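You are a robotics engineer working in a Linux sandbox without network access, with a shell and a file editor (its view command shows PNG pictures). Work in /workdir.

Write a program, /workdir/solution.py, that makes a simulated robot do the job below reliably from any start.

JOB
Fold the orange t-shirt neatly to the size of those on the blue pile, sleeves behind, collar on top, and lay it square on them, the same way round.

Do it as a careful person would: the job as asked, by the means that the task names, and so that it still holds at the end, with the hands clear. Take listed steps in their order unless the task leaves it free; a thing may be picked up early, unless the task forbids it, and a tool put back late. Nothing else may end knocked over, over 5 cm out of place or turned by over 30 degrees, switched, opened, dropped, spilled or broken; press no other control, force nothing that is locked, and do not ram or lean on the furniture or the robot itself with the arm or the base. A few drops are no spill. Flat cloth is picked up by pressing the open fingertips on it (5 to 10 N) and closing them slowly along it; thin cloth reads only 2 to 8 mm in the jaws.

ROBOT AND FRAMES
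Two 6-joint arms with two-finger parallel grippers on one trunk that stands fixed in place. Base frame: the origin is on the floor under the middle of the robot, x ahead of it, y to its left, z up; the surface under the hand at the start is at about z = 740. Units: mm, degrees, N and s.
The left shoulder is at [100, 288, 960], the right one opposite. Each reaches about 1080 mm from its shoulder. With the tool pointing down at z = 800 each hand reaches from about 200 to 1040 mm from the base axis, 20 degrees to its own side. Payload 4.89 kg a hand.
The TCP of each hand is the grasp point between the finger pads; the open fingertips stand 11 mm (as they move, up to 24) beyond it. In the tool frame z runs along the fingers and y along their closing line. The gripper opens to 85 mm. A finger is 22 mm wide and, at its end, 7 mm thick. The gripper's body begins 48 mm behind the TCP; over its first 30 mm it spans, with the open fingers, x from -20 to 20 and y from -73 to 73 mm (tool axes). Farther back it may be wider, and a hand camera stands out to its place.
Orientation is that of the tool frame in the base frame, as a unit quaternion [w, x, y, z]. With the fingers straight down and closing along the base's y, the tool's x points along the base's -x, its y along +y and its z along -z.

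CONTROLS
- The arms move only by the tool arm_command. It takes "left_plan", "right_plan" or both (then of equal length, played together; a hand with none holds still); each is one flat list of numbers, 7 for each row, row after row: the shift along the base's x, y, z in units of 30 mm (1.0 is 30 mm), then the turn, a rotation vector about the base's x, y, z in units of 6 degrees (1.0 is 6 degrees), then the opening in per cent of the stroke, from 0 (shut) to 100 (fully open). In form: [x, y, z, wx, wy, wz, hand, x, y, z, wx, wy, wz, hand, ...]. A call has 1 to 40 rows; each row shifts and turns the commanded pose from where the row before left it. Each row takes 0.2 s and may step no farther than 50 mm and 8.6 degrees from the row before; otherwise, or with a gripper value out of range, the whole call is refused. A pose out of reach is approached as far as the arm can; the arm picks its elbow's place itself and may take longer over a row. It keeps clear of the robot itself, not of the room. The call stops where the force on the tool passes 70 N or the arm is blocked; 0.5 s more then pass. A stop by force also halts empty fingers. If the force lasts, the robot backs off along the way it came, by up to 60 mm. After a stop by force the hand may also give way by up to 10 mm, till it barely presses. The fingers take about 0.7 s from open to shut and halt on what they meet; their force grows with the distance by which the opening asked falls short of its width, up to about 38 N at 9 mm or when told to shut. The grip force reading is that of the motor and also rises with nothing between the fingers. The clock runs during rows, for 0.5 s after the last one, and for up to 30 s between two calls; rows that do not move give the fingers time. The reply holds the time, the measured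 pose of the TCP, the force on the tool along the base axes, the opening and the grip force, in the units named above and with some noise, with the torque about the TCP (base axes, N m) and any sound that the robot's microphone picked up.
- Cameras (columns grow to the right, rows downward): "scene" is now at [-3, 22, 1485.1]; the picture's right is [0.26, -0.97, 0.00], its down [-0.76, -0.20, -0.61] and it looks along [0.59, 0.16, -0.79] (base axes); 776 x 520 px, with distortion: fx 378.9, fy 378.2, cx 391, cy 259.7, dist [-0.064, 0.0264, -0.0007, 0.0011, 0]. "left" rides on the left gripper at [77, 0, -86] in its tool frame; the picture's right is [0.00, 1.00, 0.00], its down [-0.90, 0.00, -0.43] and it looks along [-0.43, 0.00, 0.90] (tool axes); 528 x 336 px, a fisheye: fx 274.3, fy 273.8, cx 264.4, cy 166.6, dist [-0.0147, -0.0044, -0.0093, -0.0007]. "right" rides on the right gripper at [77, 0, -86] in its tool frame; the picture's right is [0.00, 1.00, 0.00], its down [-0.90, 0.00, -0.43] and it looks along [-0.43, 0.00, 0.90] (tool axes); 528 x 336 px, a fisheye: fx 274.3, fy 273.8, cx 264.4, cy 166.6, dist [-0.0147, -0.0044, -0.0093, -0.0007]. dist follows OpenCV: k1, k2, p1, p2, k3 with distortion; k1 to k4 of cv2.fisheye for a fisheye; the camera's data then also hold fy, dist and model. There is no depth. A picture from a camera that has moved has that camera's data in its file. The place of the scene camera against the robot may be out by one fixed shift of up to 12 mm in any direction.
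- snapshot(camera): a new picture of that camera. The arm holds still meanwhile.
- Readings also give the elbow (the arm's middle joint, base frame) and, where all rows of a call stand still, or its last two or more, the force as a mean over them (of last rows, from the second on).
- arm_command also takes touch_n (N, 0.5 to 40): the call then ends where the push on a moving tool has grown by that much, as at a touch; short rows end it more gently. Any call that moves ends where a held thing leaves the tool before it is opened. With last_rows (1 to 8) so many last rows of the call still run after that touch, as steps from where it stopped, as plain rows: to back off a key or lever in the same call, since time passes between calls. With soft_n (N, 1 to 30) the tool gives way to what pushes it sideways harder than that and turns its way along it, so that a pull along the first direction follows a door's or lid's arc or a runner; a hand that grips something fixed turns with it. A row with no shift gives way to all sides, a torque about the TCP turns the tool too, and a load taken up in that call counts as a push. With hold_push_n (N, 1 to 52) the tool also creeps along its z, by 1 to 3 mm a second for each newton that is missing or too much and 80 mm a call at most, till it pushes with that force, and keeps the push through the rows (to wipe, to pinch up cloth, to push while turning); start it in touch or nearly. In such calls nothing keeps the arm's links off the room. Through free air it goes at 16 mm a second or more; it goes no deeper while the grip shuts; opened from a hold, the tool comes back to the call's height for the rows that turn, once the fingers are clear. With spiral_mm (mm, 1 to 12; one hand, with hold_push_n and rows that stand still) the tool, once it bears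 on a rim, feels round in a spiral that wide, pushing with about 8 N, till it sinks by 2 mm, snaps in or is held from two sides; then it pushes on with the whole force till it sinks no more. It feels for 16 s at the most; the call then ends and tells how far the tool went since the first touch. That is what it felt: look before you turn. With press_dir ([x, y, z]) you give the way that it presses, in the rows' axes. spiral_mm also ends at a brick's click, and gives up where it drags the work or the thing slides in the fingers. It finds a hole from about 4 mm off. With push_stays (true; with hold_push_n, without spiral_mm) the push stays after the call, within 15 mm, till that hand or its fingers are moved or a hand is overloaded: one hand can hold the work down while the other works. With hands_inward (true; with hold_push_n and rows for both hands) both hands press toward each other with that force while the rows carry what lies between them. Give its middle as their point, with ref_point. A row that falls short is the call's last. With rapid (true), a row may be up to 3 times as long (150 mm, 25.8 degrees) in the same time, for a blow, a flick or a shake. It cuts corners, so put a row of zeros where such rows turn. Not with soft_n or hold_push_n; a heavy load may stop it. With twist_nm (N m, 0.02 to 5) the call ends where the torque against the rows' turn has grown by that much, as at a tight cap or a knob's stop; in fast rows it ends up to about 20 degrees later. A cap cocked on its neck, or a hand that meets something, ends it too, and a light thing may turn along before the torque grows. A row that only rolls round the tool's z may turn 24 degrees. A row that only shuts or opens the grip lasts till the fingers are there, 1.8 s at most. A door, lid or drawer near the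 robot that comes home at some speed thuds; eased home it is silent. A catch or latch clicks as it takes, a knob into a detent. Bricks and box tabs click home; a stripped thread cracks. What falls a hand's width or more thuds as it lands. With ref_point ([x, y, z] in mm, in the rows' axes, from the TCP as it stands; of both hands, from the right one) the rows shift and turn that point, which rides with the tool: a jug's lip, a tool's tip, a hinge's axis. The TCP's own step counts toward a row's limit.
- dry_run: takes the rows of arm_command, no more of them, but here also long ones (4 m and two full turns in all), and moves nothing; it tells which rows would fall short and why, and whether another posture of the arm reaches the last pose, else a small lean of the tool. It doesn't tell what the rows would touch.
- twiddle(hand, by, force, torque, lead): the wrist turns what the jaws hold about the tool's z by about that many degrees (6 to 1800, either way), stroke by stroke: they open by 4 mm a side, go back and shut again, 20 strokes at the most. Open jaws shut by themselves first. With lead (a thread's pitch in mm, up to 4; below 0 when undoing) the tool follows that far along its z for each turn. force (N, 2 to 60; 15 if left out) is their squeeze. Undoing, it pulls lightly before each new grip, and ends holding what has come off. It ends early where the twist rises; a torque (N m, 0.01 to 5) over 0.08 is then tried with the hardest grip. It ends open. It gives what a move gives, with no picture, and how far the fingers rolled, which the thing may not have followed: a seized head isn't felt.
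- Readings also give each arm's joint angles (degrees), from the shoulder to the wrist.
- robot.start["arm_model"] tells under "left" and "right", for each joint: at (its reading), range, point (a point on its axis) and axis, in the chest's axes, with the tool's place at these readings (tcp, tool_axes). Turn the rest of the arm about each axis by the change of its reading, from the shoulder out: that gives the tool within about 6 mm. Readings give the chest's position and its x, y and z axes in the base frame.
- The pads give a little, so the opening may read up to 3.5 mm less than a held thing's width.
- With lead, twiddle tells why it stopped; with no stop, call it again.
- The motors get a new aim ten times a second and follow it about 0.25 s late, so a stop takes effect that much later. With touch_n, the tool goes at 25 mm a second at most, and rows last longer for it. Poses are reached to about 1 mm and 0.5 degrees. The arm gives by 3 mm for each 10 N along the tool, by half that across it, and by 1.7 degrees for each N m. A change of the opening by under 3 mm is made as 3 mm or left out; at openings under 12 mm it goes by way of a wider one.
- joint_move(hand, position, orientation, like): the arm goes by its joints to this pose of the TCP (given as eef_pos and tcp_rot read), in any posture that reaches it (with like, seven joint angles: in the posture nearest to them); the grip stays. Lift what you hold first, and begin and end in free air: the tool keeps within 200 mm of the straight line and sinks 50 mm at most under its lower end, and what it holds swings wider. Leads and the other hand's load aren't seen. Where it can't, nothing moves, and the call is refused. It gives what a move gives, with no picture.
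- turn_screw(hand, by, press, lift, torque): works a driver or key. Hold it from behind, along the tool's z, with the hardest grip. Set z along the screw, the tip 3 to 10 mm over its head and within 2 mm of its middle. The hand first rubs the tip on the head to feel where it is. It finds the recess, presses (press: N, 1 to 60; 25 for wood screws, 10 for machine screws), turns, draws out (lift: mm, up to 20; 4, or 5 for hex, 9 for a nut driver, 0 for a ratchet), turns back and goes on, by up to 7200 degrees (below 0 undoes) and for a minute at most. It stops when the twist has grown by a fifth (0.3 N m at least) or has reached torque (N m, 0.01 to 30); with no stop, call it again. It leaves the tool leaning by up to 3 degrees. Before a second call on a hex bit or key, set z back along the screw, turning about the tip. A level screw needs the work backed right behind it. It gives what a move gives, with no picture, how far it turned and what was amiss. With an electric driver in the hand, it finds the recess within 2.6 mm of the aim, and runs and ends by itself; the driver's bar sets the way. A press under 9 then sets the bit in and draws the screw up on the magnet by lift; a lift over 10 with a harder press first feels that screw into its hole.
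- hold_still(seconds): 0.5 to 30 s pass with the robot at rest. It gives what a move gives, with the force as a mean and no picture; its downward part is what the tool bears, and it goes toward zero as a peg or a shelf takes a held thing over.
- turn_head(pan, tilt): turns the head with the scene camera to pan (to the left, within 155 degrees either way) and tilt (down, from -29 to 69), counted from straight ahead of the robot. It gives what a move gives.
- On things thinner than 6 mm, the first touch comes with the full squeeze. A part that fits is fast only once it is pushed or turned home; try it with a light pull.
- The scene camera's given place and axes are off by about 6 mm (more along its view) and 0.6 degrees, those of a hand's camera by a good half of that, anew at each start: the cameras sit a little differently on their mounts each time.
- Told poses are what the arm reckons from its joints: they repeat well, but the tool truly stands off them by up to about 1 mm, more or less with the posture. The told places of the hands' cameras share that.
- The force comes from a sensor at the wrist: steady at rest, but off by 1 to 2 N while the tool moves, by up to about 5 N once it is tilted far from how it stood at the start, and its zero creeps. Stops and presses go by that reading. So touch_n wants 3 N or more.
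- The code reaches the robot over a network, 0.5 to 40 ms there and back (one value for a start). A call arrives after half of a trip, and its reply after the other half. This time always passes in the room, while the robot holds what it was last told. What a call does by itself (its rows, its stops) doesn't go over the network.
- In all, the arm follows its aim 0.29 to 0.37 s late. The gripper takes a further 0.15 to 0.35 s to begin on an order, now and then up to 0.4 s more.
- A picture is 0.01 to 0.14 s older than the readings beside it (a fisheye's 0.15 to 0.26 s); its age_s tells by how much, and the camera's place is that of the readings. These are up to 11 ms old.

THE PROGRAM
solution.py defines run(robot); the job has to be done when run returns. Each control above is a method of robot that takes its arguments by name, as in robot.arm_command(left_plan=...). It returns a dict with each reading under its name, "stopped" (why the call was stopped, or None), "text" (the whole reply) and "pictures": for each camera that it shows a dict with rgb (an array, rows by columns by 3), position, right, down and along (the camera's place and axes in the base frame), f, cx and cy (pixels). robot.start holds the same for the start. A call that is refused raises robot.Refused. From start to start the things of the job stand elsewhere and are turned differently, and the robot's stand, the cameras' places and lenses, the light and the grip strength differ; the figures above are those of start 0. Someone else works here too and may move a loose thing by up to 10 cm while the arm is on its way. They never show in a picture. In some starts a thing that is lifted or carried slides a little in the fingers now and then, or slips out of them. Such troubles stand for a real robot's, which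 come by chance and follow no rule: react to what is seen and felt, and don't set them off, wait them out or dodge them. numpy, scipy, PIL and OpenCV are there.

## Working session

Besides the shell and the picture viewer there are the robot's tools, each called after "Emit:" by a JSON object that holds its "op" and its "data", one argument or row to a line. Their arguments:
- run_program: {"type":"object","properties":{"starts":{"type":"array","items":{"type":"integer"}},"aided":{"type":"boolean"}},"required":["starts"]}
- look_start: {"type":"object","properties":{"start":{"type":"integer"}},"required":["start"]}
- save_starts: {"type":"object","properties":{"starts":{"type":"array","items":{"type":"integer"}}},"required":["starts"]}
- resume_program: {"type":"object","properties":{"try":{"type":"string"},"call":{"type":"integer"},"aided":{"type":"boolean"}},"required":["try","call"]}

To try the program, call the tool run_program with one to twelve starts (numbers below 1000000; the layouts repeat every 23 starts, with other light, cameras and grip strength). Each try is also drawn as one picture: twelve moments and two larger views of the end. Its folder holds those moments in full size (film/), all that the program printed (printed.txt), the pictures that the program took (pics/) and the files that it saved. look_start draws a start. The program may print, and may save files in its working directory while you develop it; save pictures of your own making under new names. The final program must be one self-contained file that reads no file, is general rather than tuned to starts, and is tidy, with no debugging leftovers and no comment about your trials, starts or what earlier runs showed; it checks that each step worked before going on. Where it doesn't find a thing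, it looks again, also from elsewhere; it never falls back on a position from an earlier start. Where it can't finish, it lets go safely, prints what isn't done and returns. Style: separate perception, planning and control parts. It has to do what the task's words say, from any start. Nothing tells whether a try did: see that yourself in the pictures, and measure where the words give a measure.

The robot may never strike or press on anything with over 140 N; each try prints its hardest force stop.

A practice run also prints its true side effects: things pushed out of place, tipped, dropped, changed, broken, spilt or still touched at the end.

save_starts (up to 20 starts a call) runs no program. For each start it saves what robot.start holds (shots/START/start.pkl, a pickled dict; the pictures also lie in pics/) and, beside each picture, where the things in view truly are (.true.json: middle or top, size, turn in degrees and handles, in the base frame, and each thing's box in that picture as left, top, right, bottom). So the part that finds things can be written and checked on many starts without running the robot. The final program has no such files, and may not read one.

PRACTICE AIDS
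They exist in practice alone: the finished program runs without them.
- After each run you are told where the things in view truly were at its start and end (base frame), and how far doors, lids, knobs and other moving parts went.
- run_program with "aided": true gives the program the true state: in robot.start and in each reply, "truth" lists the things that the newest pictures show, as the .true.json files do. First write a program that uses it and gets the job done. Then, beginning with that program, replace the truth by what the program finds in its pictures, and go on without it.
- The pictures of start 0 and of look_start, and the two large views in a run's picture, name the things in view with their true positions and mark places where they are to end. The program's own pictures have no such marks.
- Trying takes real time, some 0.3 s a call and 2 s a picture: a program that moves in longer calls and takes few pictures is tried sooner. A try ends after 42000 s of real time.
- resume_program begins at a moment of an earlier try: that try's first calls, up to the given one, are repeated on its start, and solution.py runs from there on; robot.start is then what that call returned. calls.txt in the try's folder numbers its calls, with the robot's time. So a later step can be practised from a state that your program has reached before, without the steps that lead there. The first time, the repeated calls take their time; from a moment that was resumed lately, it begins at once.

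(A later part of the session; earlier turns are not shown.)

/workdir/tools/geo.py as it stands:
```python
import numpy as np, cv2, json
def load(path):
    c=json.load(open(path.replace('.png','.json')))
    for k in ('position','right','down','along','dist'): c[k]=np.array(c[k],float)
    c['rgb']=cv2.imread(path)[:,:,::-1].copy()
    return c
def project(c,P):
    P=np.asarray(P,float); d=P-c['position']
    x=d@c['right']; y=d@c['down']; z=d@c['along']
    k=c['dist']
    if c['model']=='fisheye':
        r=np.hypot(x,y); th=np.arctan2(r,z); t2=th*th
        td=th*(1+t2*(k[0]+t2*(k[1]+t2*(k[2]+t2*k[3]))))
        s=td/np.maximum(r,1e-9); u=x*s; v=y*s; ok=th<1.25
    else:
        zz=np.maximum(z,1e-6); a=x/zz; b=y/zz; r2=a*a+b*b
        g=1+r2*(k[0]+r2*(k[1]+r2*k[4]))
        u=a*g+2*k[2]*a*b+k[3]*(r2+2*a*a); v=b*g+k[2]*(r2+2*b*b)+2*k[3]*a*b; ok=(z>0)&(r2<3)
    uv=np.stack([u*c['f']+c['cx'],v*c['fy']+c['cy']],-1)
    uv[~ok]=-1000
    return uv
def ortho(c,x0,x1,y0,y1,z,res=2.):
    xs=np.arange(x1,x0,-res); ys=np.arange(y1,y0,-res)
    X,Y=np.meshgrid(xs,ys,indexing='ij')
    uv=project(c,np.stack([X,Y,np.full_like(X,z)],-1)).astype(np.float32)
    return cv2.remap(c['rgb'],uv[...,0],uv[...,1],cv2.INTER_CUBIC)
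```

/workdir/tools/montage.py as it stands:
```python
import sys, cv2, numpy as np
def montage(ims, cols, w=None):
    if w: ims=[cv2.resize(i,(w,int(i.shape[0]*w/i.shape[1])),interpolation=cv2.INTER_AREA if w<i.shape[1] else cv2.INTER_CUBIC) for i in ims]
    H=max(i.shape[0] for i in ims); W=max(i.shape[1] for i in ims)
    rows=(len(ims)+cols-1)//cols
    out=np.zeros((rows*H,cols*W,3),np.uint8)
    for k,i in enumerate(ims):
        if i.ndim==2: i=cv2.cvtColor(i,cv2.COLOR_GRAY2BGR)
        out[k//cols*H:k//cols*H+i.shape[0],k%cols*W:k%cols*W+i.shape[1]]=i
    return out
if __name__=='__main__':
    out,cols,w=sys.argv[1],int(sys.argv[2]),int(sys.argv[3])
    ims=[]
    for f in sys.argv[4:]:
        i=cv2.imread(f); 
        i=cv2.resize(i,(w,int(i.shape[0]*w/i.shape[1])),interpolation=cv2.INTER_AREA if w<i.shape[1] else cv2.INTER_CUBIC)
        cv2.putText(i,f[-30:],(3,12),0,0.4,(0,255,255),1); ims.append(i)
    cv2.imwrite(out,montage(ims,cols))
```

```bash
cd /workdir && cat f/g_job.py f/z_debug.py
```

```text
# ---------------------------------------------------------------- The job

class Job:
    """The steps of the job. Each checks its result and raises Setback if the shirt has to be taken up anew."""

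    def __init__(self, robot):
        self.hands = Hands(robot)
        self.table = self.pile = self.layout = None
        self.home = None  # where the pile stood before it was slid
        self.hint = None  # near which place the shirt is best taken up
        self.tangles = 0

    def attempt(self):
        if self.layout is None or not self.hands.holds(self.layout.lead):
            self.take_corner()
        self.take_opposite_corner()
        self.take_sleeves()
        self.take_hem()
        shirt = self.fold_in_half()
        self.fold_sides(shirt)
        self.stack(shirt)
        self.inspect()

    def view(self, pictures, height=2.0):
        """The shirt as the pictures show it. Notes it if they also show that the pile has been moved."""
        self.place_pile(track_pile(pictures, self.pile))
        return TopView(pictures, self.table, self.table, orange, height)

    def place_pile(self, pile):
        self.pile, self.layout = pile, Layout(self.table, pile, self.layout and self.layout.lead)

    def survey(self):
        """Finds the table, the pile and the shirt, from further places if need be. Returns the last two and the pictures."""
        pictures = []
        for pan, x, y in ((0, 620, 330), (25, 850, 400), (-25, 500, 200)):
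            self.hands.turn_head(pan, 45)
            pictures += self.hands.look({hand: (x, y * SIDE[hand]) for hand in HANDS}, 540) + self.hands.pictures("scene")
            self.table = self.table or find_table(pictures)
            if self.table:
                pile, shirt = find_pile(pictures, self.table), find_shirt(pictures, self.table)
                if shirt is not None and (pile is not None or self.pile):
                    return pile, shirt, pictures
        raise Setback("the pile or the shirt is not to be seen")

    def measure_pile(self, near):
        """Looks at the pile from above, from other places too if need be."""
        hand = "left" if near[1] > (self.table[2] + self.table[3]) / 2 else "right"
        for shift, height in (((0, 0), 420), ((-50, 0), 340), ((40, 50 * SIDE[hand]), 500)):
            picture, = self.hands.look({hand: near + shift}, height)
            pile = measure_pile(picture, near, self.pile and self.pile.turn)
            if pile:
                return self.place_pile(pile)
        raise Setback("the pile is not seen clearly")

    def take_corner(self):
        hands = self.hands
        pile, shirt, pictures = self.survey()
        if self.pile is None:
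            self.measure_pile(pile)
        lead, other = self.layout.lead, self.layout.other
        target = shirt.mean(0) if self.hint is None else (shirt.mean(0) + self.hint) / 2
        hands.move({other: resting(other), lead: viewpoint(lead, target, 420)}, 110, 1)
        close = hands.pictures(lead)
        points = self.view(close + pictures, 6).blob()
        hint, self.hint = self.hint, None
        if len(points) < 1000:
            raise Setback("the shirt is not seen clearly")
        hands.pinch({lead: choose_corner(points, lead, self.pile, hint)})

    def lay_rope(self, hand, watch):
        """Lets the shirt hang from one hand and lays it down at full length; the other hand goes to watch."""
        hands, way = self.hands, self.layout.rope(hand)
        yaw = hands.facing(hand, way[-1][0] - way[0][0])
        top, *down = [within_reach(hand, Pose(above(place, height), yaw)) for place, height in way]
        pose = hands.pose(hand)
        lifted = within_reach(hand, pose.but((0, 0, max(TABLE_Z + 250 - pose.tip[2], 0))))
        hands.reach({hand: [lifted, top], OTHER[hand]: [None, resting(OTHER[hand])]}, 80, 1)
        hands.reach({hand: down, OTHER[hand]: [None, None, watch]}, 48, 1)

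    def take_opposite_corner(self):
        lead, other = self.layout.lead, self.layout.other
        way = np.array([0.0, SIDE[other]])
        self.lay_rope(lead, viewpoint(other, self.layout.rope(lead)[0][0] - 60 * way, 450))
        points = self.view(self.hands.pictures(other), 4).blob()
        if len(points) < 1000:
            points = self.view(self.hands.look({other: self.layout.rope(lead)[0][0]}, 540) + self.hands.pictures("scene"), 4).blob()
        if len(points) < 1000:
            raise Setback("the shirt's far end is not to be seen")
        grip = TipGrip.farthest(points, way)
        if on_pile(self.pile, grip.centre, 25):
            raise Setback("the shirt's far end lies at the pile")
        self.hands.pinch({other: grip})

    def take_sleeves(self):
        hands, lead, other, laid = self.hands, self.layout.lead, self.layout.other, self.layout.first_lay
        ends = hands.lay(laid, 320, min(max(hands.span(), 380), 500))
        hands.release({other: unit(laid.direction((1, laid.side(other))))})
        sleeves = find_sleeves(self.view(hands.look({other: laid.place((-190, 60 * laid.side(other)))}, 520)), laid, ends)
        if sleeves is None:
            self.tangles += 1
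            if self.tangles % 2 == 0:
                hands.release({lead: unit(laid.direction((1, laid.side(lead))))})
                self.hint = ends[other]
            raise Setback("the shirt did not open out")
        if distance(sleeves[lead][0], ends[lead]) > 60:
            hands.release({lead: unit(laid.direction((1, laid.side(lead))))})
        hands.pinch({hand: TipGrip(*sleeves[hand]) for hand in HANDS if not hands.holds(hand)})

    def take_hem(self):
        hands, laid = self.hands, self.layout.second_lay
        ends = hands.lay(laid, 360, 440)
        hands.release({hand: unit(laid.direction((1, laid.side(hand)))) for hand in HANDS})
        self.hint = ends[self.layout.lead]
        shirt, match = find_skirt(self.view(hands.look(dict.fromkeys(HANDS, laid.place((-220, 0))), 500)), laid)
        if match < 0.45:
            raise Setback("the shirt's hem does not lie flat")
        self.hint = None
        hands.pinch({hand: EdgeGrip(shirt.place(mirror(HEM - (16, 0), shirt.side(hand))), shirt.side(hand) * shirt.axes[1], shirt.axes[0])
                     for hand in HANDS})

    def fold_in_half(self):
        """Lays the shirt down collar first and takes its hem back onto its shoulders. Returns the shirt's frame."""
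        hands, place = self.hands, self.layout.folding_place()
        watch = (125, 115) if self.layout.turn == 0 else (165, 135)
        for enough in (0.5, 0.5, 0.4):
            yaws, span = hands.hang(place, -50, LENGTH + 40, hands.span() - 18, 10)
            hands.reach(together([pair(place, yaws, along, height, span) for along, height in ((-30, LENGTH - 6), (150, 325), (325, 200))]))
            hands.reach(together([pair(place, yaws, along, height, span, (lean, 0))
                                  for along, height, lean in ((255, 170, 0), (190, 150, -8), (*watch, -16))]), 48, 1)
            view = self.view(hands.pictures(*HANDS))
            shirt, match = find_shoulders(view, place)
            if match > enough:
                break
        else:
            raise Setback("the shirt's shoulders do not lie flat")
        yaws, end = hands.yaws(shirt), 2 * FOLD - LENGTH + 30
        hands.reach(together([pair(shirt, yaws, along, height, span) for along, height in ((end + 25, 55), (end, 14))]))
        hands.release({hand: unit(shirt.direction((-1, 2 * shirt.side(hand)))) for hand in HANDS})
        if shows_front(view, shirt):
            self.hint = shirt.place(mirror(SLEEVE_TIP, shirt.side(self.layout.other)))
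            raise Setback("the shirt lies face up")
        shirt, match = find_halved(self.view(hands.look(dict.fromkeys(HANDS, shirt.place((120, 0))), 450)), shirt)
        if match < 0.4:
            self.hint = shirt.place(mirror(SLEEVE_TIP, shirt.side(self.layout.lead)))
            raise Setback("the halved shirt does not lie flat")
        return shirt

    def fold_sides(self, shirt):
        """One hand holds its cuff down while the other takes its side over the middle; then the first follows."""
        hands, lead, other = self.hands, self.layout.lead, self.layout.other
        cuff, across = 0.45 * SLEEVE_TIP + 0.55 * SLEEVE_END, leftward(unit(SLEEVE_END - SLEEVE_TIP))
        grips = {hand: EdgeGrip(shirt.place(mirror(cuff, shirt.side(hand))), shirt.direction(mirror(across, shirt.side(hand))))
                 for hand in HANDS}
        hands.pinch(grips)
        for hand, height in ((lead, 16), (other, 22)):
            arc, onward = side_fold(hand, hands.pose(hand), shirt, grips[hand], height)
            hands.reach({hand: arc}, 60)
            hands.release({hand: onward}, 40)
            if hand == lead:
                hands.move({lead: viewpoint(lead, shirt.place((120, 300 * shirt.side(lead))), 420)}, 110)

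    def slide_pile(self, goal, axes):
        """Pushes the pile to a place, along one of its axes after the other, with the open fingers low on its side."""
        hands = self.hands
        for axis in np.repeat(axes, 2):
            by = self.pile.local(goal)[axis]
            hand, poses, done = push(self.pile, axis, by)
            if abs(done) < 15:
                continue
            start, way = poses[0], self.pile.axes[axis]
            hands.move({OTHER[hand]: resting(OTHER[hand]), hand: [None, within_reach(hand, start.but((0, 0, 160)))]}, 110)
            hands.reach({hand: [start.but((0, 0, 45)), start]}, 24)
            if not hands.move({hand: poses[1:]}, 18):
                done += (hands.pose(hand).tip - poses[-1].tip)[:2] @ way
            hands.move({hand: [within_reach(hand, hands.pose(hand).but((*(-np.sign(by) * away * way), up)))
                               for away, up in ((25, 6), (40, 160))]}, 60)
            self.place_pile(Frame(self.pile.origin + done * way, self.pile.turn))
        if distance(self.pile.origin, goal) > 30:
            raise Setback("the pile could not be slid")

    def stack(self, shirt):
        """Takes the package by its folded end and lays it over onto the pile, slid into reach if need be."""
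        hands, lead, other = self.hands, self.layout.lead, self.layout.other
        self.measure_pile(self.pile.origin)
        goal = stacking_place(self.table, self.pile, shirt).origin
        if distance(goal, self.pile.origin) > 15:
            self.home = self.home or self.pile
            self.slide_pile(goal, (0, 1))
            self.measure_pile(self.pile.origin)
        hands.move({other: viewpoint(other, self.pile.origin, 420), lead: viewpoint(lead, shirt.place((130, 0)), 420)}, 110, 1)
        points = self.view(hands.pictures(lead, other), 10).blob(shirt.place((130, 0)))
        if len(points) < 1000:
            raise Setback("the folded shirt is not to be seen")
        package, (length, width) = extent(points, shirt)
        if np.abs((length, width) - PILE_SIZE).max() > 28:
            raise Setback("the folded shirt measures %.0f by %.0f mm" % (length, width))
        fold = package.moved(length / 2)
        grips = {}
        for hand in HANDS:
            side = fold.side(hand)
            grips[hand] = EdgeGrip(fold.place((0, side * (width / 2 - 22))), fold.axes[0], side * fold.axes[1], 20, 22, 14,
                                   outward=side * fold.axes[1], thickness=8, scoop=9, yaw=-90 * SIDE[hand])
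        hands.pinch(grips)
        span, yaws = hands.span(), hands.yaws(fold)
        lift = [pair(fold, yaws, along, height, span + wider) for along, height, wider in ((-15, 30, 3), (-80, 160, 10), (-190, length + 30, 16))]
        yaws, span = hands.yaws(self.pile), span + 18
        hands.reach(together(lift + stacking(self.pile, yaws, length, span)[:1]), 70, 1)
        self.place_pile(track_pile(hands.pictures(*HANDS), self.pile))
        hands.reach(together(stacking(self.pile, yaws, length, span)), 40)
        hands.release(dict.fromkeys(HANDS, self.pile.axes[0]), 30)

    def inspect(self):
        """Measures the shirt against the pile under it."""
        hands, lead, other = self.hands, self.layout.lead, self.layout.other
        hands.move({lead: resting(lead), other: [None, viewpoint(other, self.pile.origin, 460)]}, 110, 1)
        points = TopView(hands.pictures(other), around(self.pile.origin, 350), self.table, orange, PILE_HEIGHT + 8).blob()
        if len(points) < 1000:
            raise Setback("the shirt is not on the pile")
        middle, size = extent(points, self.pile)
        off = np.abs(self.pile.local(middle.origin)) + np.abs(size - PILE_SIZE) / 2
        print("The shirt measures %.0f by %.0f mm and lies within %.0f mm of the pile's edges." % (*size, off.max()))
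        if max(*np.abs(size - PILE_SIZE), *off) > 27:
            raise Setback("the shirt does not lie square on the pile")

    def recover(self, keep=True):
        """After a setback, leaves the shirt in the lead hand if that still holds it and may keep it, else on the table."""
        hands = self.hands
        holder = self.layout and next((hand for hand in (self.layout.lead, self.layout.other) if hands.holds(hand)), None)
        free = {hand: unit(shoulder(hand)[:2] - hands.pose(hand).tip[:2]) for hand in HANDS
                if hand != holder and (hands.opening[hand] == 0 or hands.pose(hand).tip[2] < TABLE_Z + 100)}
        if free:
            hands.release(free)
        if holder and not (keep and holder == self.layout.lead):
            try:
                self.lay_rope(holder, None)
            except Setback as setback:
                print("Setback: %s." % setback)
            hands.release({holder: np.array([0.0, SIDE[holder]])})
            self.hint = self.layout.rope(holder)[0][0] + (0, 60 * self.layout.free)

    def leave(self):
        """Pushes the pile back to where it stood, and takes the hands away."""
        try:
            if self.home:
                self.slide_pile(self.home.origin, (1, 0))
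        except Setback as setback:
            print("Not done: the pile is not back in its place, as %s." % setback)
        self.hands.move({hand: resting(hand) for hand in HANDS}, 110)


def run(robot):
    job = Job(robot)
    for tries_left in reversed(range(ATTEMPTS)):
        try:
            job.attempt()
            break
        except (Setback, robot.Refused) as setback:
            print("Setback: %s." % setback)
            job.recover(keep=tries_left > 0)
    else:
        print("Not done: the shirt does not lie folded on the pile.")
    job.leave()


# ---- development only
import pickle, time, inspect
ATTEMPTS = 3
T0 = time.time(); DBG = open('debug.txt', 'w')
def dbg(*a): DBG.write(' '.join(map(str, a)) + '\n'); DBG.flush()
def fmt(x):
    if isinstance(x, Frame): return 'F(%.0f,%.0f,%.1f)' % (*x.origin, x.turn)
    if isinstance(x, np.ndarray): return str(x.round(1).tolist()).replace(' ', '') if x.size < 6 else 'pts%d@%s' % (len(x), fmt(x.mean(0)))
    if isinstance(x, (tuple, list)): return '(' + ','.join(map(fmt, x)) + ')'
    if isinstance(x, dict): return '{' + ','.join(k[0] + ':' + fmt(v) for k, v in x.items()) + '}'
    return '%.3g' % x if isinstance(x, float) else str(x)
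def spy(name):
    f = globals()[name]
    def g(*a):
        r = f(*a); dbg('     ', name, fmt(r)); return r
    globals()[name] = g
for _n in 'find_table find_pile measure_pile find_sleeves find_skirt find_shoulders find_halved extent stacking_place seam_depth'.split(): spy(_n)
_track = track_pile
def track_pile(p, pile):
    r = _track(p, pile)
    if r is not pile: dbg('      PILE MOVED', fmt(pile), fmt(r)); print('PILE MOVED', fmt(pile), fmt(r))
    return r
def spy_aim(C):
    f = C.aim
    def aim(s, v):
        c = s.centre.copy(); f(s, v); dbg('      aim', fmt(c), fmt(s.centre - c))
    C.aim = aim
spy_aim(TipGrip); spy_aim(EdgeGrip)
_fp = Layout.folding_place
def _fp2(s): r = _fp(s); dbg('      folding_place', fmt(r)); return r
Layout.folding_place = _fp2
class Proxy:
    def __init__(s, robot): s.r, s.start, s.Refused, s.log, s.n, s.last = robot, robot.start, robot.Refused, [], 0, None
    def truth(s, r):
        T = r.get('truth'); T = (T['things'] if isinstance(T, dict) else T) or []
        for t in T:
            if 'orange' in t['name']:
                o = str(np.array(t['own_corners']).astype(int).tolist()).replace(' ', '') + ' neck %s top %s' % (t['neck'], t['top_z'])
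                if o != s.last: dbg('      truth', o); s.last = o
    def take(s, r):
        s.n += 1; s.log.append({k: v for k, v in r.items() if k != 'pictures'}); A = Arms.__new__(Arms); A.reading = r
        tag = '/'.join([f.function for f in inspect.stack()[2:6] if f.function not in ('move', 'reach', 'attempt', 'run', '_run', '<dictcomp>')][:2][::-1])
        def one(h):
            p = A.pose(h); return '| %s y%.0f l%.0f F%s w%s' % (p.tip.round().astype(int).tolist(), p.yaw, np.linalg.norm(p.lean), r[h + '_wrist_force'], r[h + '_gripper_width'])
        dbg('#%d %s t%s W%.0f' % (s.n, tag, r['time_s'], time.time() - T0), (r['stopped'] or '')[:120], *[one(h).replace(', ', ',') for h in HANDS]); return r
    def arm_command(s, **k): return s.take(s.r.arm_command(**k))
    def turn_head(s, **k): return s.take(s.r.turn_head(**k))
    def snapshot(s, camera):
        r = s.r.snapshot(camera=camera); s.n += 1; s.log.append(dict(snap=camera, truth=r.get('truth'))); s.truth(r)
        pickle.dump(s.log, open('log.pkl', 'wb')); return r
_run = run
def run(robot):
    p = Proxy(robot); _print = print
    globals()['print'] = lambda *a: (_print('#%d' % p.n, *a), dbg('>>>', *a))
    _run(p); pickle.dump(p.log, open('log.pkl', 'wb'))
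```

```bash
cd /workdir && cat runs/016_start8/debug.txt | cut -c1-260; ls runs/016_start8 runs/016_start8/pics | head -120; cat tools/show.py tools/ev.py
```

```text
#1 survey/turn_head t1.1 W2  | [636,214,1027] y-0 l0 F[0.0,0.1,0.2] w85.2 | [529,-281,993] y-0 l0 F[0.0,-0.1,0.0] w85.2
#2 survey/look t2.5 W5  | [656,331,1156] y-0 l13 F[-1.6,0.9,0.5] w85.2 | [656,-331,1156] y-0 l13 F[0.3,0.0,0.3] w85.2
      truth [[875,-66,742],[800,-31,745],[789,25,741],[866,-138,741]] neck [693.0, -57.0, 749.0] top 828.0
      find_table (188,992,-752,652)
      find_pile [784.9,315.5]
#6 measure_pile/look t4.1 W13  | [809,317,1039] y-0 l11 F[-2.0,0.0,1.4] w85.2 | [656,-331,1156] y-0 l13 F[0.6,-0.3,0.3] w85.2
      seam_depth 0.0676
      seam_depth -0.0063
      measure_pile F(792,313,-2.2)
#8 take_corner t5.7 W17  | [520,450,1060] y0 l0 F[-0.7,-0.5,0.7] w85.2 | [788,-87,1046] y0 l6 F[0.5,-0.2,0.6] w85.2
#10 take_corner/pinch t8.1 W23  | [520,450,1060] y0 l0 F[0.0,-0.5,0.3] w85.2 | [883,-141,822] y-17 l0 F[0.0,0.2,0.9] w40.4
      aim [881.9,-141.1] [8.7,7.2]
#12 take_corner/pinch t9.8 W36  | [520,450,1060] y0 l0 F[-0.9,-0.7,1.3] w85.2 | [891,-134,743] y-16 l0 F[-0.3,0.5,1.2] w40.4
#13 take_corner/pinch t11.3 W64  | [520,450,1060] y0 l0 F[-1.0,-1.1,1.1] w85.2 | [891,-134,743] y-16 l0 F[-1.2,0.0,3.5] w4.0
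#14 take_opposite_corner/lay_rope t14.6 W149  | [520,450,1060] y-0 l0 F[-0.2,0.1,0.6] w85.2 | [569,116,1337] y-90 l24 F[-1.2,0.6,1.1] w3.6
#15 take_opposite_corner/lay_rope t20.9 W301  | [605,57,1068] y0 l13 F[-1.6,0.2,0.5] w85.2 | [571,-414,760] y-90 l0 F[0.1,0.2,0.5] w3.6
      truth [[508,-186,742],[628,-41,742],[549,32,751],[580,-388,752]] neck [530.0, -137.0, 757.0] top 788.0
#17 take_opposite_corner/pinch t23.7 W363  | [570,12,821] y-65 l0 F[-0.6,-0.9,0.7] w40.4 | [571,-414,760] y-90 l0 F[-0.1,0.5,0.2] w3.6
      truth [[508,-186,742],[628,-41,742],[549,32,751],[580,-388,753]] neck [530.0, -137.0, 757.0] top 788.0
      aim [568.8,12.4] [-10.8,-3.9]
#19 take_opposite_corner/pinch t25.4 W399  | [558,8,742] y-65 l0 F[-0.5,-0.7,1.8] w40.4 | [571,-414,760] y-90 l0 F[0.2,0.5,0.5] w3.6
#20 take_opposite_corner/pinch t27.1 W443  | [558,8,743] y-65 l0 F[0.6,-0.6,4.9] w6.4 | [571,-414,760] y-90 l0 F[0.2,0.5,0.5] w3.6
#21 lay/hang t29.2 W500  | [405,127,1108] y-90 l0 F[-0.2,-0.7,-0.5] w6.4 | [405,-295,1110] y-90 l0 F[-0.1,0.0,-0.2] w3.6
#22 lay/hang t30.1 W523  | [405,140,1110] y-90 l0 F[-0.3,-1.1,-0.1] w6.4 | [405,-308,1110] y-90 l0 F[0.4,1.3,-0.5] w3.6
#23 lay/hang t30.9 W546  | [405,152,1110] y-90 l0 F[0.2,-2.5,-0.3] w6.4 | [404,-319,1110] y-90 l0 F[-0.2,2.8,0.3] w3.6
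#24 take_sleeves/lay t34.4 W630  | [774,153,754] y-90 l0 F[-0.8,-2.9,0.0] w6.4 | [775,-320,754] y-90 l0 F[-0.7,2.3,0.5] w3.6
#25 take_sleeves/release t36.5 W671  | [783,162,865] y-90 l0 F[-0.7,-0.3,0.0] w24.4 | [775,-320,754] y-90 l0 F[-0.9,0.2,0.4] w3.6
#26 take_sleeves/look t38.4 W715  | [612,-17,1137] y-0 l12 F[-1.3,0.6,-0.7] w85.2 | [775,-321,754] y-90 l0 F[-0.3,0.2,0.7] w3.6
      truth [[508,-289,747],[493,49,742],[768,171,752],[752,-310,743]] neck [748.0, -45.0, 745.0] top 782.0
      find_skirt (F(965,-104,181.2),0.716)
      find_sleeves {l:([774.3,152.7],[0.0,1.0]),r:([774.7,-320.0],[-0.0,-1.0])}
#28 take_sleeves/pinch t40.4 W767  | [774,137,822] y-90 l0 F[-0.5,-0.8,0.5] w40.8 | [775,-320,754] y-90 l0 F[-0.1,0.3,0.7] w3.6
      aim [774.3,135.7] [-8.2,10.0]
#30 take_sleeves/pinch t42.1 W818  | [766,145,742] y-90 l0 F[-0.6,-0.7,1.0] w40.8 | [775,-320,754] y-90 l0 F[0.1,0.0,0.7] w3.6
#31 take_sleeves/pinch t43.6 W861  | [767,145,742] y-90 l0 F[0.3,0.0,3.8] w4.8 | [775,-320,754] y-90 l0 F[0.1,0.3,0.6] w3.6
#32 lay/hang t45.7 W922  | [834,136,1148] y-90 l12 F[0.5,-1.7,-0.3] w4.8 | [834,-304,1150] y-90 l6 F[-0.5,0.4,0.0] w3.6
#33 lay/hang t46.6 W955  | [835,148,1150] y-90 l12 F[0.0,-2.3,0.3] w4.8 | [836,-316,1150] y-90 l6 F[-0.6,0.9,0.4] w3.6
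#34 take_hem/lay t50.3 W1069  | [425,149,754] y-90 l0 F[0.2,-0.4,-0.1] w4.8 | [425,-316,754] y-90 l0 F[0.5,0.6,-0.1] w3.6
#35 take_hem/release t52.3 W1112  | [416,157,864] y-90 l0 F[-1.1,-0.9,-0.3] w23.6 | [416,-325,864] y-90 l0 F[-0.3,0.4,0.0] w23.6
#36 take_hem/look t54.3 W1117  | [671,58,1117] y-0 l11 F[-1.3,0.4,-0.1] w85.2 | [680,-218,1116] y0 l13 F[0.7,-0.1,0.6] w85.2
      truth [[712,-301,744],[743,45,751],[428,174,755],[451,-308,754]] neck [435.0, -41.0, 741.0] top 774.0
      find_skirt (F(265,-80,354.5),0.59)
#39 take_hem/pinch t56.6 W1125  | [733,40,822] y-6 l0 F[-0.7,-0.3,0.5] w30.8 | [701,-288,822] y-6 l0 F[0.4,0.2,0.7] w30.8
      aim [733.1,39.8] [-0.2,-2.0]
      aim [701.3,-287.6] [0.7,-3.1]
#42 take_hem/pinch t58.5 W1149  | [733,38,743] y-6 l0 F[-0.7,-0.5,2.0] w30.8 | [702,-291,743] y-5 l0 F[-1.0,-0.3,2.8] w30.8
#43 take_hem/pinch t60.0 W1195  | [733,37,743] y-6 l1 F[-1.1,-3.5,4.7] w2.4 | [703,-290,743] y-5 l0 F[-0.4,1.9,6.2] w2.4
      folding_place F(725,-84,180.0)
#44 fold_in_half/hang t62.5 W1259  | [774,72,1248] y0 l21 F[1.0,-2.3,-0.5] w2.4 | [774,-239,1247] y-0 l12 F[-0.6,0.1,0.0] w2.4
#45 fold_in_half t65.6 W1330  | [400,71,939] y-0 l0 F[-0.2,-0.6,0.4] w2.4 | [400,-239,940] y0 l0 F[0.3,0.5,0.1] w2.4
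#46 fold_in_half t67.5 W1378  | [561,72,875] y0 l16 F[-2.0,-0.2,0.2] w2.4 | [560,-239,875] y0 l16 F[0.3,-0.1,0.6] w2.4
      truth [[573,-240,872],[571,72,884],[644,122,742],[553,-275,756]] neck [715.0, -94.0, 742.0] top 891.0
      find_shoulders (F(727,-115,172.4),0.431)
#49 fold_in_half/hang t69.9 W1438  | [775,62,1250] y0 l21 F[1.3,-2.1,0.2] w2.4 | [775,-230,1249] y-0 l12 F[-0.7,0.6,0.3] w2.4
#50 fold_in_half t73.0 W1510  | [399,62,939] y0 l0 F[0.2,-0.5,0.0] w2.4 | [400,-231,940] y0 l0 F[0.3,0.5,0.5] w2.4
#51 fold_in_half t74.9 W1555  | [560,63,875] y-0 l16 F[-1.6,0.0,1.1] w2.4 | [560,-230,875] y0 l16 F[0.6,0.3,0.3] w2.4
      truth [[573,-230,872],[571,63,884],[639,145,757],[578,-299,754]] neck [724.0, -95.0, 742.0] top 891.0
      find_shoulders (F(738,-105,175.9),0.401)
#54 fold_in_half/hang t77.4 W1611  | [775,53,1250] y0 l21 F[1.1,-1.8,-0.7] w2.4 | [775,-221,1250] y-0 l12 F[-0.6,0.1,0.2] w2.4
#55 fold_in_half/hang t78.2 W1627  | [775,58,1250] y0 l21 F[1.5,-2.4,0.4] w2.4 | [775,-226,1250] y-0 l12 F[-0.5,0.5,0.7] w2.4
#56 fold_in_half t81.3 W1690  | [400,58,940] y-0 l0 F[-0.1,0.0,0.5] w2.4 | [399,-226,940] y0 l0 F[0.7,0.2,1.1] w2.4
#57 fold_in_half t83.2 W1735  | [560,59,875] y-0 l16 F[-2.2,0.4,0.7] w2.4 | [560,-226,875] y0 l16 F[0.5,0.2,0.6] w2.4
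      truth [[573,-227,871],[571,59,884],[632,135,748],[577,-293,751]] neck [717.0, -91.0, 742.0] top 890.0
      find_shoulders (F(725,-124,170.5),0.409)
#60 fold_in_half t85.3 W1793  | [712,22,753] y-9 l0 F[-0.7,-0.6,0.3] w2.4 | [666,-259,754] y-10 l0 F[-0.1,0.1,0.8] w2.4
#61 fold_in_half/release t87.3 W1844  | [719,31,864] y-9 l0 F[-0.5,-0.5,0.6] w24.4 | [669,-270,864] y-10 l0 F[-0.1,0.1,0.4] w23.6
      seam_depth -0.0158
#62 fold_in_half/look t88.8 W1849  | [642,31,1067] y-0 l13 F[-1.7,0.6,0.2] w85.2 | [642,-239,1067] y-0 l13 F[0.7,0.4,-0.2] w85.2
      truth [[669,-283,742],[724,34,760],[635,142,748],[577,-296,751]] neck [726.0, -96.0, 742.0] top 770.0
      find_halved (F(735,-115,178.4),0.346)
>>> Setback: the halved shirt does not lie flat.
#65 survey/turn_head t90.0 W1855  | [642,31,1067] y-0 l13 F[-1.5,0.6,0.0] w85.2 | [642,-239,1067] y-0 l13 F[0.6,0.1,0.2] w85.2
#66 survey/look t91.6 W1859  | [655,330,1156] y0 l13 F[-1.0,0.0,0.5] w85.2 | [655,-330,1157] y0 l13 F[0.2,0.3,0.1] w85.2
      find_pile [786.1,314.4]
#70 take_corner t93.2 W1867  | [520,450,1060] y0 l0 F[-0.4,-1.0,-0.4] w85.2 | [637,-230,1036] y0 l13 F[0.9,0.2,0.6] w85.2
#72 take_corner/pinch t95.4 W1874  | [520,450,1060] y0 l0 F[-0.6,-1.2,-0.1] w85.2 | [564,-288,822] y-85 l0 F[-0.3,0.1,0.7] w40.0
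      aim [564.6,-287.3] [13.5,-5.3]
#74 take_corner/pinch t97.1 W1896  | [520,450,1060] y0 l0 F[-0.7,-1.2,0.4] w85.2 | [578,-292,742] y-85 l0 F[0.0,-0.2,2.1] w40.0
#75 take_corner/pinch t98.6 W1935  | [520,450,1060] y0 l0 F[-0.4,-1.2,0.6] w85.2 | [579,-292,743] y-85 l0 F[-0.8,-0.3,8.2] w4.4
#76 take_opposite_corner/lay_rope t101.7 W2008  | [520,450,1060] y0 l0 F[-0.3,-0.8,0.6] w85.2 | [569,116,1337] y-90 l24 F[-1.3,0.3,0.8] w4.0
#77 take_opposite_corner/lay_rope t107.2 W2121  | [605,55,1067] y-0 l13 F[-1.1,0.3,0.2] w85.2 | [571,-414,760] y-90 l0 F[0.1,1.2,1.0] w4.0
      truth [[469,-52,770],[529,-37,742],[559,97,747],[571,-421,773]] neck [654.0, -157.0, 748.0] top 781.0
#79 take_opposite_corner/pinch t109.2 W2168  | [551,81,822] y-81 l0 F[-1.0,-0.5,-0.3] w39.6 | [571,-414,760] y-90 l0 F[0.3,1.4,0.7] w4.0
      aim [551.0,80.9] [-6.2,-6.9]
#81 take_opposite_corner/pinch t110.9 W2206  | [545,74,744] y-81 l0 F[-0.9,0.1,4.1] w40.0 | [571,-414,760] y-90 l0 F[0.3,1.2,0.4] w4.0
#82 take_opposite_corner/pinch t116.5 W2354  | [545,73,745] y-81 l0 F[-2.9,0.2,7.8] w4.4 | [571,-414,760] y-90 l0 F[0.2,1.0,0.6] w4.0
#83 lay/hang t118.6 W2402  | [404,161,1107] y-90 l0 F[0.1,-1.4,-0.5] w4.0 | [404,-328,1110] y-90 l0 F[0.2,0.3,0.0] w4.0
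#84 lay/hang t119.5 W2421  | [405,172,1110] y-90 l0 F[-0.3,-1.3,0.1] w4.0 | [406,-340,1110] y-90 l0 F[-0.2,1.7,0.1] w4.0
#85 take_sleeves/lay t123.0 W2500  | [775,173,754] y-90 l0 F[-0.7,-1.0,1.2] w4.0 | [774,-340,754] y-90 l0 F[-0.2,1.5,0.7] w4.0
#86 take_sleeves/release t125.1 W2526  | [783,181,864] y-90 l0 F[-0.4,0.0,-0.3] w24.0 | [774,-340,754] y-90 l0 F[-0.5,-0.1,0.7] w4.0
#87 take_sleeves/look t126.9 W2545  | [612,-17,1137] y-0 l12 F[-0.8,0.3,0.2] w85.2 | [774,-340,754] y-90 l0 F[-0.4,-0.1,0.8] w4.0
      truth [[446,-252,742],[451,86,743],[786,183,741],[775,-348,767]] neck [700.0, -85.0, 742.0] top 776.0
      find_skirt (F(912,-79,179.5),0.741)
      find_sleeves {l:([774.6,173.0],[0.0,1.0]),r:([774.3,-339.9],[-0.0,-1.0])}
#89 take_sleeves/pinch t128.9 W2564  | [775,157,822] y-90 l0 F[-0.4,-0.7,0.4] w40.4 | [775,-340,755] y-90 l0 F[-0.3,-0.2,0.5] w4.0
      aim [774.6,156.0] [7.5,6.0]
#91 take_sleeves/pinch t130.7 W2595  | [782,161,743] y-90 l0 F[-0.5,-1.0,0.7] w40.4 | [774,-340,754] y-90 l0 F[0.0,0.3,0.3] w4.0
#92 take_sleeves/pinch t132.2 W2627  | [782,161,743] y-90 l0 F[-0.9,-1.4,4.8] w4.8 | [774,-340,755] y-90 l0 F[-0.3,0.5,0.3] w4.0
#93 lay/hang t134.3 W2666  | [834,137,1148] y-90 l12 F[-0.2,-1.9,-0.5] w4.4 | [835,-304,1150] y-90 l6 F[-0.2,0.3,0.3] w4.0
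#94 lay/hang t135.1 W2681  | [836,148,1150] y-90 l12 F[0.9,-1.3,-0.3] w4.4 | [835,-316,1149] y-90 l6 F[-0.3,0.8,0.1] w4.0
#95 lay/hang t136.0 W2695  | [835,161,1150] y-90 l12 F[0.6,-2.1,-0.2] w4.4 | [835,-329,1150] y-90 l6 F[-0.6,0.9,0.3] w4.0
#96 take_hem/lay t139.7 W2763  | [426,161,754] y-90 l0 F[0.3,-0.6,0.6] w4.4 | [425,-329,755] y-90 l0 F[0.1,0.2,0.9] w4.0
#97 take_hem/release t141.8 W2795  | [417,170,864] y-90 l0 F[-0.8,-0.8,-0.1] w23.6 | [416,-337,865] y-90 l0 F[0.0,-0.3,0.2] w24.0
#98 take_hem/look t143.7 W2799  | [671,57,1118] y-0 l12 F[-1.7,0.4,-0.4] w84.8 | [681,-219,1117] y0 l13 F[0.0,0.2,0.3] w85.2
      truth [[758,-240,749],[747,111,751],[428,185,741],[422,-341,754]] neck [518.0, -78.0, 746.0] top 764.0
      find_skirt (F(290,-69,360.7),0.605)
#101 take_hem/pinch t146.1 W2805  | [742,102,822] y1 l0 F[0.0,-0.1,0.7] w31.2 | [745,-227,822] y1 l0 F[0.0,0.4,1.0] w31.6
      aim [741.6,101.5] [-1.0,-1.0]
      aim [745.7,-227.5] [-2.0,-1.0]
#104 take_hem/pinch t147.8 W2821  | [741,100,743] y1 l0 F[-0.1,-0.9,1.6] w31.2 | [744,-229,743] y1 l0 F[-1.0,-0.5,4.0] w31.6
#105 take_hem/pinch t149.3 W2856  | [741,99,743] y1 l0 F[-0.9,-2.6,5.5] w2.4 | [745,-228,744] y1 l0 F[0.1,1.6,6.1] w2.8
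      folding_place F(725,-84,180.0)
#106 fold_in_half/hang t151.6 W2899  | [774,72,1248] y-0 l21 F[1.1,-1.8,-0.1] w2.4 | [773,-239,1247] y-0 l12 F[-1.0,0.5,0.0] w2.4
#107 fold_in_half/hang t152.5 W2913  | [775,76,1249] y-0 l21 F[1.5,-2.8,0.0] w2.4 | [776,-244,1250] y-0 l12 F[-0.6,0.9,0.0] w2.4
#108 fold_in_half t155.6 W2962  | [399,77,940] y-0 l0 F[0.3,-0.9,0.3] w2.4 | [400,-244,940] y0 l0 F[-0.2,0.7,0.3] w2.8
#109 fold_in_half t157.4 W2996  | [560,75,875] y0 l16 F[-2.0,-0.5,0.0] w2.4 | [559,-243,875] y-0 l16 F[0.4,0.4,0.2] w2.8
      truth [[571,-244,874],[567,76,879],[612,118,741],[581,-330,758]] neck [711.0, -96.0, 742.0] top 893.0
      find_shoulders (F(724,-140,169.9),0.496)
#112 fold_in_half/hang t159.9 W3040  | [775,68,1251] y-0 l21 F[1.1,-1.5,-1.2] w2.4 | [775,-234,1250] y0 l12 F[-1.0,-0.2,-0.4] w2.8
#113 fold_in_half/hang t160.9 W3059  | [776,71,1250] y-0 l21 F[0.4,-2.0,0.0] w2.4 | [776,-239,1250] y-0 l12 F[-0.7,0.5,0.2] w2.8
#114 fold_in_half t164.0 W3115  | [400,72,940] y0 l0 F[-0.8,-0.6,0.1] w2.4 | [400,-239,940] y-0 l0 F[0.2,0.0,0.5] w2.8
#115 fold_in_half t165.9 W3154  | [560,71,875] y-0 l16 F[-1.2,-0.2,0.5] w2.4 | [560,-239,875] y0 l16 F[0.5,0.3,0.3] w2.8
      truth [[572,-240,874],[567,71,879],[608,146,741],[627,-246,751]] neck [715.0, -97.0, 742.0] top 893.0
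      find_shoulders (F(734,-92,179.7),0.424)
#118 fold_in_half/hang t168.3 W3204  | [775,63,1250] y0 l21 F[1.0,-0.9,-0.2] w2.4 | [775,-231,1250] y0 l12 F[-1.0,-0.1,0.3] w2.8
#119 fold_in_half/hang t169.2 W3219  | [775,66,1250] y-0 l21 F[0.8,-2.0,0.1] w2.4 | [776,-234,1250] y-0 l12 F[-0.9,0.2,0.7] w2.8
#120 fold_in_half/hang t170.1 W3234  | [775,72,1250] y-0 l21 F[0.5,-1.6,-0.7] w2.4 | [775,-240,1250] y0 l12 F[-1.0,0.3,0.6] w2.8
#121 fold_in_half/hang t170.9 W3250  | [775,77,1250] y-0 l21 F[0.8,-3.0,-0.1] w2.4 | [775,-245,1250] y0 l12 F[-0.7,1.2,0.1] w2.8
#122 fold_in_half t174.0 W3305  | [400,77,940] y0 l0 F[-0.2,-1.4,0.4] w2.4 | [400,-245,940] y-0 l0 F[0.3,0.5,0.7] w2.8
#123 fold_in_half t175.9 W3342  | [560,78,875] y-0 l16 F[-1.7,-0.7,1.5] w2.4 | [560,-245,875] y-0 l16 F[0.1,0.3,0.5] w2.8
      truth [[572,-246,874],[567,78,879],[604,149,742],[619,-247,750]] neck [711.0, -101.0, 742.0] top 893.0
      find_shoulders (F(726,-75,184.6),0.462)
#126 fold_in_half t177.9 W3386  | [677,82,755] y5 l0 F[-0.5,-1.7,-0.3] w2.4 | [703,-238,754] y5 l0 F[-0.3,0.6,0.6] w2.8
#127 fold_in_half/release t180.2 W3417  | [682,94,864] y5 l0 F[-0.1,-0.7,-0.3] w24.4 | [709,-249,864] y5 l0 F[-0.1,-0.3,0.2] w23.6
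      seam_depth -0.00895
#128 fold_in_half/look t182.4 W3422  | [641,50,1066] y0 l13 F[-2.5,0.8,0.2] w84.8 | [641,-219,1066] y-0 l13 F[1.1,-0.2,0.5] w85.2
      truth [[712,-246,746],[681,90,746],[603,154,741],[625,-249,747]] neck [715.0, -101.0, 742.0] top 772.0
      find_halved (F(716,-110,177.5),0.367)
>>> Setback: the halved shirt does not lie flat.
#131 survey/turn_head t183.5 W3428  | [641,50,1066] y0 l13 F[-2.4,0.8,0.2] w84.8 | [642,-219,1066] y-0 l13 F[1.2,-0.3,0.3] w85.2
#132 survey/look t185.0 W3432  | [656,330,1156] y0 l13 F[-1.3,-0.9,0.1] w84.8 | [656,-331,1156] y0 l13 F[0.9,0.3,0.6] w85.2
      find_pile [786.2,315.6]
#136 take_corner t186.4 W3438  | [520,449,1061] y0 l0 F[-0.2,-0.8,0.6] w84.8 | [624,-226,1037] y-0 l13 F[0.8,-0.3,0.9] w85.2
#138 take_corner/pinch t188.4 W3445  | [520,450,1060] y-0 l0 F[0.4,-1.2,0.9] w84.8 | [621,-297,823] y-60 l0 F[-0.2,0.1,0.9] w40.0
      aim [621.4,-296.1] [4.3,7.8]
#140 take_corner/pinch t190.1 W3463  | [520,450,1060] y-0 l0 F[0.5,-0.9,-0.1] w84.8 | [626,-287,743] y-61 l0 F[-0.4,0.6,5.7] w40.0
#141 take_corner/pinch t192.8 W3529  | [520,450,1060] y0 l0 F[0.3,-1.0,0.0] w84.8 | [626,-288,744] y-60 l0 F[-0.3,-0.5,8.5] w4.0
#142 take_opposite_corner/lay_rope t195.8 W3602  | [520,450,1060] y-0 l0 F[-0.2,-0.9,0.0] w84.8 | [569,116,1336] y-90 l24 F[-1.6,0.4,1.5] w4.0
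#143 take_opposite_corner/lay_rope t201.3 W3752  | [606,55,1066] y-0 l13 F[-1.9,0.1,-0.5] w84.8 | [571,-414,761] y-90 l0 F[0.3,0.6,0.8] w4.0
      truth [[540,-30,752],[585,-22,742],[550,36,760],[576,-380,779]] neck [603.0, -221.0, 771.0] top 788.0
#145 take_opposite_corner/pinch t203.5 W3806  | [564,20,822] y-95 l0 F[-0.2,-0.9,0.0] w40.4 | [571,-414,761] y-90 l0 F[0.6,0.5,0.6] w4.0
      truth [[540,-30,752],[585,-22,742],[550,37,760],[576,-380,779]] neck [603.0, -221.0, 771.0] top 788.0
      aim [563.4,18.8] [-5.8,-3.4]
#147 take_opposite_corner/pinch t205.2 W3846  | [557,15,743] y-95 l0 F[-0.3,-0.9,3.0] w40.4 | [571,-414,761] y-90 l0 F[0.3,0.4,0.8] w4.0
#148 take_opposite_corner/pinch t207.3 W3902  | [558,14,745] y-95 l0 F[1.8,-0.4,6.4] w4.4 | [571,-414,761] y-90 l0 F[0.2,0.3,1.0] w4.0
#149 lay/hang t209.4 W3985  | [404,131,1106] y-90 l0 F[-0.7,-1.6,-0.9] w3.6 | [404,-298,1110] y-90 l0 F[0.3,1.0,-0.4] w4.0
#150 take_sleeves/lay t212.9 W4072  | [775,131,754] y-90 l0 F[-0.6,-0.5,-0.2] w3.6 | [775,-298,753] y-90 l0 F[0.1,0.3,0.9] w4.0
#151 take_sleeves/release t215.0 W4119  | [783,140,864] y-90 l0 F[-0.2,-1.3,-0.6] w23.6 | [775,-298,753] y-90 l0 F[-0.3,0.5,0.7] w4.0
#152 take_sleeves/look t216.8 W4162  | [611,-16,1138] y0 l12 F[-0.8,0.4,-0.3] w85.2 | [775,-298,753] y-90 l0 F[-0.1,0.3,0.0] w4.0
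      truth [[593,45,773],[637,121,742],[814,149,748],[783,-265,769]] neck [743.0, -107.0, 742.0] top 782.0
      find_skirt (F(884,-98,177.9),0.13)
      find_sleeves None
>>> Setback: the shirt did not open out.
#154 recover/lay_rope t220.1 W4221  | [520,450,1060] y0 l0 F[-0.5,-1.4,0.5] w85.2 | [570,116,1340] y-90 l24 F[-1.3,0.2,1.1] w4.0
#155 recover/lay_rope t224.8 W4331  | [520,450,1060] y-0 l0 F[-0.1,-0.6,-0.3] w85.2 | [571,-414,760] y-90 l0 F[-0.2,1.1,0.5] w4.0
#156 recover/release t227.0 W4371  | [520,450,1060] y-0 l0 F[-0.3,-0.8,-0.5] w85.2 | [571,-426,870] y-90 l0 F[-0.3,0.5,0.4] w24.0
>>> Not done: the shirt does not lie folded on the pile.
#157 leave t228.7 W4376  | [520,450,1060] y-0 l0 F[0.0,-0.4,-0.1] w85.2 | [520,-450,1060] y-0 l0 F[-0.1,0.1,0.5] w24.0
runs/016_start8:
calls.txt
debug.txt
film
film.png
log.pkl
pics
printed.txt
solution.py

runs/016_start8/pics:
000_left.json
000_left.png
000_right.json
000_right.png
000_scene.json
000_scene.png
003_left.json
003_left.png
004_right.json
004_right.png
005_scene.json
005_scene.png
007_left.json
007_left.png
009_right.json
009_right.png
012_right.json
012_right.png
019_left.json
019_left.png
021_left.json
021_left.png
032_left.json
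032_left.png
035_left.json
035_left.png
045_left.json
045_left.png
046_right.json
046_right.png
048_left.json
048_left.png
049_right.json
049_right.png
057_left.json
057_left.png
058_right.json
058_right.png
063_left.json
063_left.png
064_right.json
064_right.png
070_left.json
070_left.png
071_right.json
071_right.png
076_left.json
076_left.png
077_right.json
077_right.png
081_left.json
081_left.png
082_right.json
082_right.png
083_scene.json
083_scene.png
085_right.json
085_right.png
087_right.json
087_right.png
094_left.json
094_left.png
096_left.json
096_left.png
106_left.json
106_left.png
108_left.json
108_left.png
119_left.json
119_left.png
120_right.json
120_right.png
122_left.json
122_left.png
123_right.json
123_right.png
132_left.json
132_left.png
133_right.json
133_right.png
139_left.json
139_left.png
140_right.json
140_right.png
148_left.json
148_left.png
149_right.json
149_right.png
153_left.json
153_left.png
154_right.json
154_right.png
158_left.json
158_left.png
159_right.json
159_right.png
160_scene.json
160_scene.png
162_right.json
162_right.png
164_right.json
164_right.png
170_left.json
170_left.png
172_left.json
172_left.png
180_left.json
180_left.png
"""show.py run pic... [-c cols] [-w width]: montage of a run's pictures by call number"""
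import sys,glob; sys.path.insert(0,'/workdir/tools')
from ev import *
a=sys.argv[1:]; cols=int(a.pop(a.index('-c')+1)) if '-c' in a else 3; w=int(a.pop(a.index('-w')+1)) if '-w' in a else 528
a=[x for x in a if x[0]!='-']; ims=[]
for x in a:
    if '_' in x and 'start' in x: run=x; continue
    f=glob.glob(f'/workdir/runs/{run}/pics/{int(x):03d}_*.png')[0]; im=cv2.imread(f); im=cv2.resize(im,(w,w*336//528),interpolation=cv2.INTER_CUBIC)
    cv2.putText(im,run+' '+os.path.basename(f)[:-4],(4,14),0,.5,(255,0,0)); ims.append(im)
save(ims,cols)
import sys,glob,numpy as np,cv2,pickle,os
sys.path.insert(0,'/workdir/tools')
from rec import bodies,run_pics,draw,start_pics
from surv import surveys,truth,mosaic
from montage import montage
from geo import load
np.set_printoptions(precision=2,suppress=True,linewidth=200)
def final():
    G={}; exec(''.join(open(f).read() for f in sorted(glob.glob('/workdir/f/[a-y]_*.py'))),G)
    if 'Posture' not in G: exec(open('/workdir/src/p2_kin.py').read(),G)
    return G
def save(ims,cols,name='a'): cv2.imwrite(f'/workdir/view/{name}.png',montage(ims,cols))
```

```bash
cd /workdir && python3 tools/show.py 016_start8 45 46 57 58 63 64 76 77 132 133 153 154 -c 3 -w 528
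```

```text
(no output)
```

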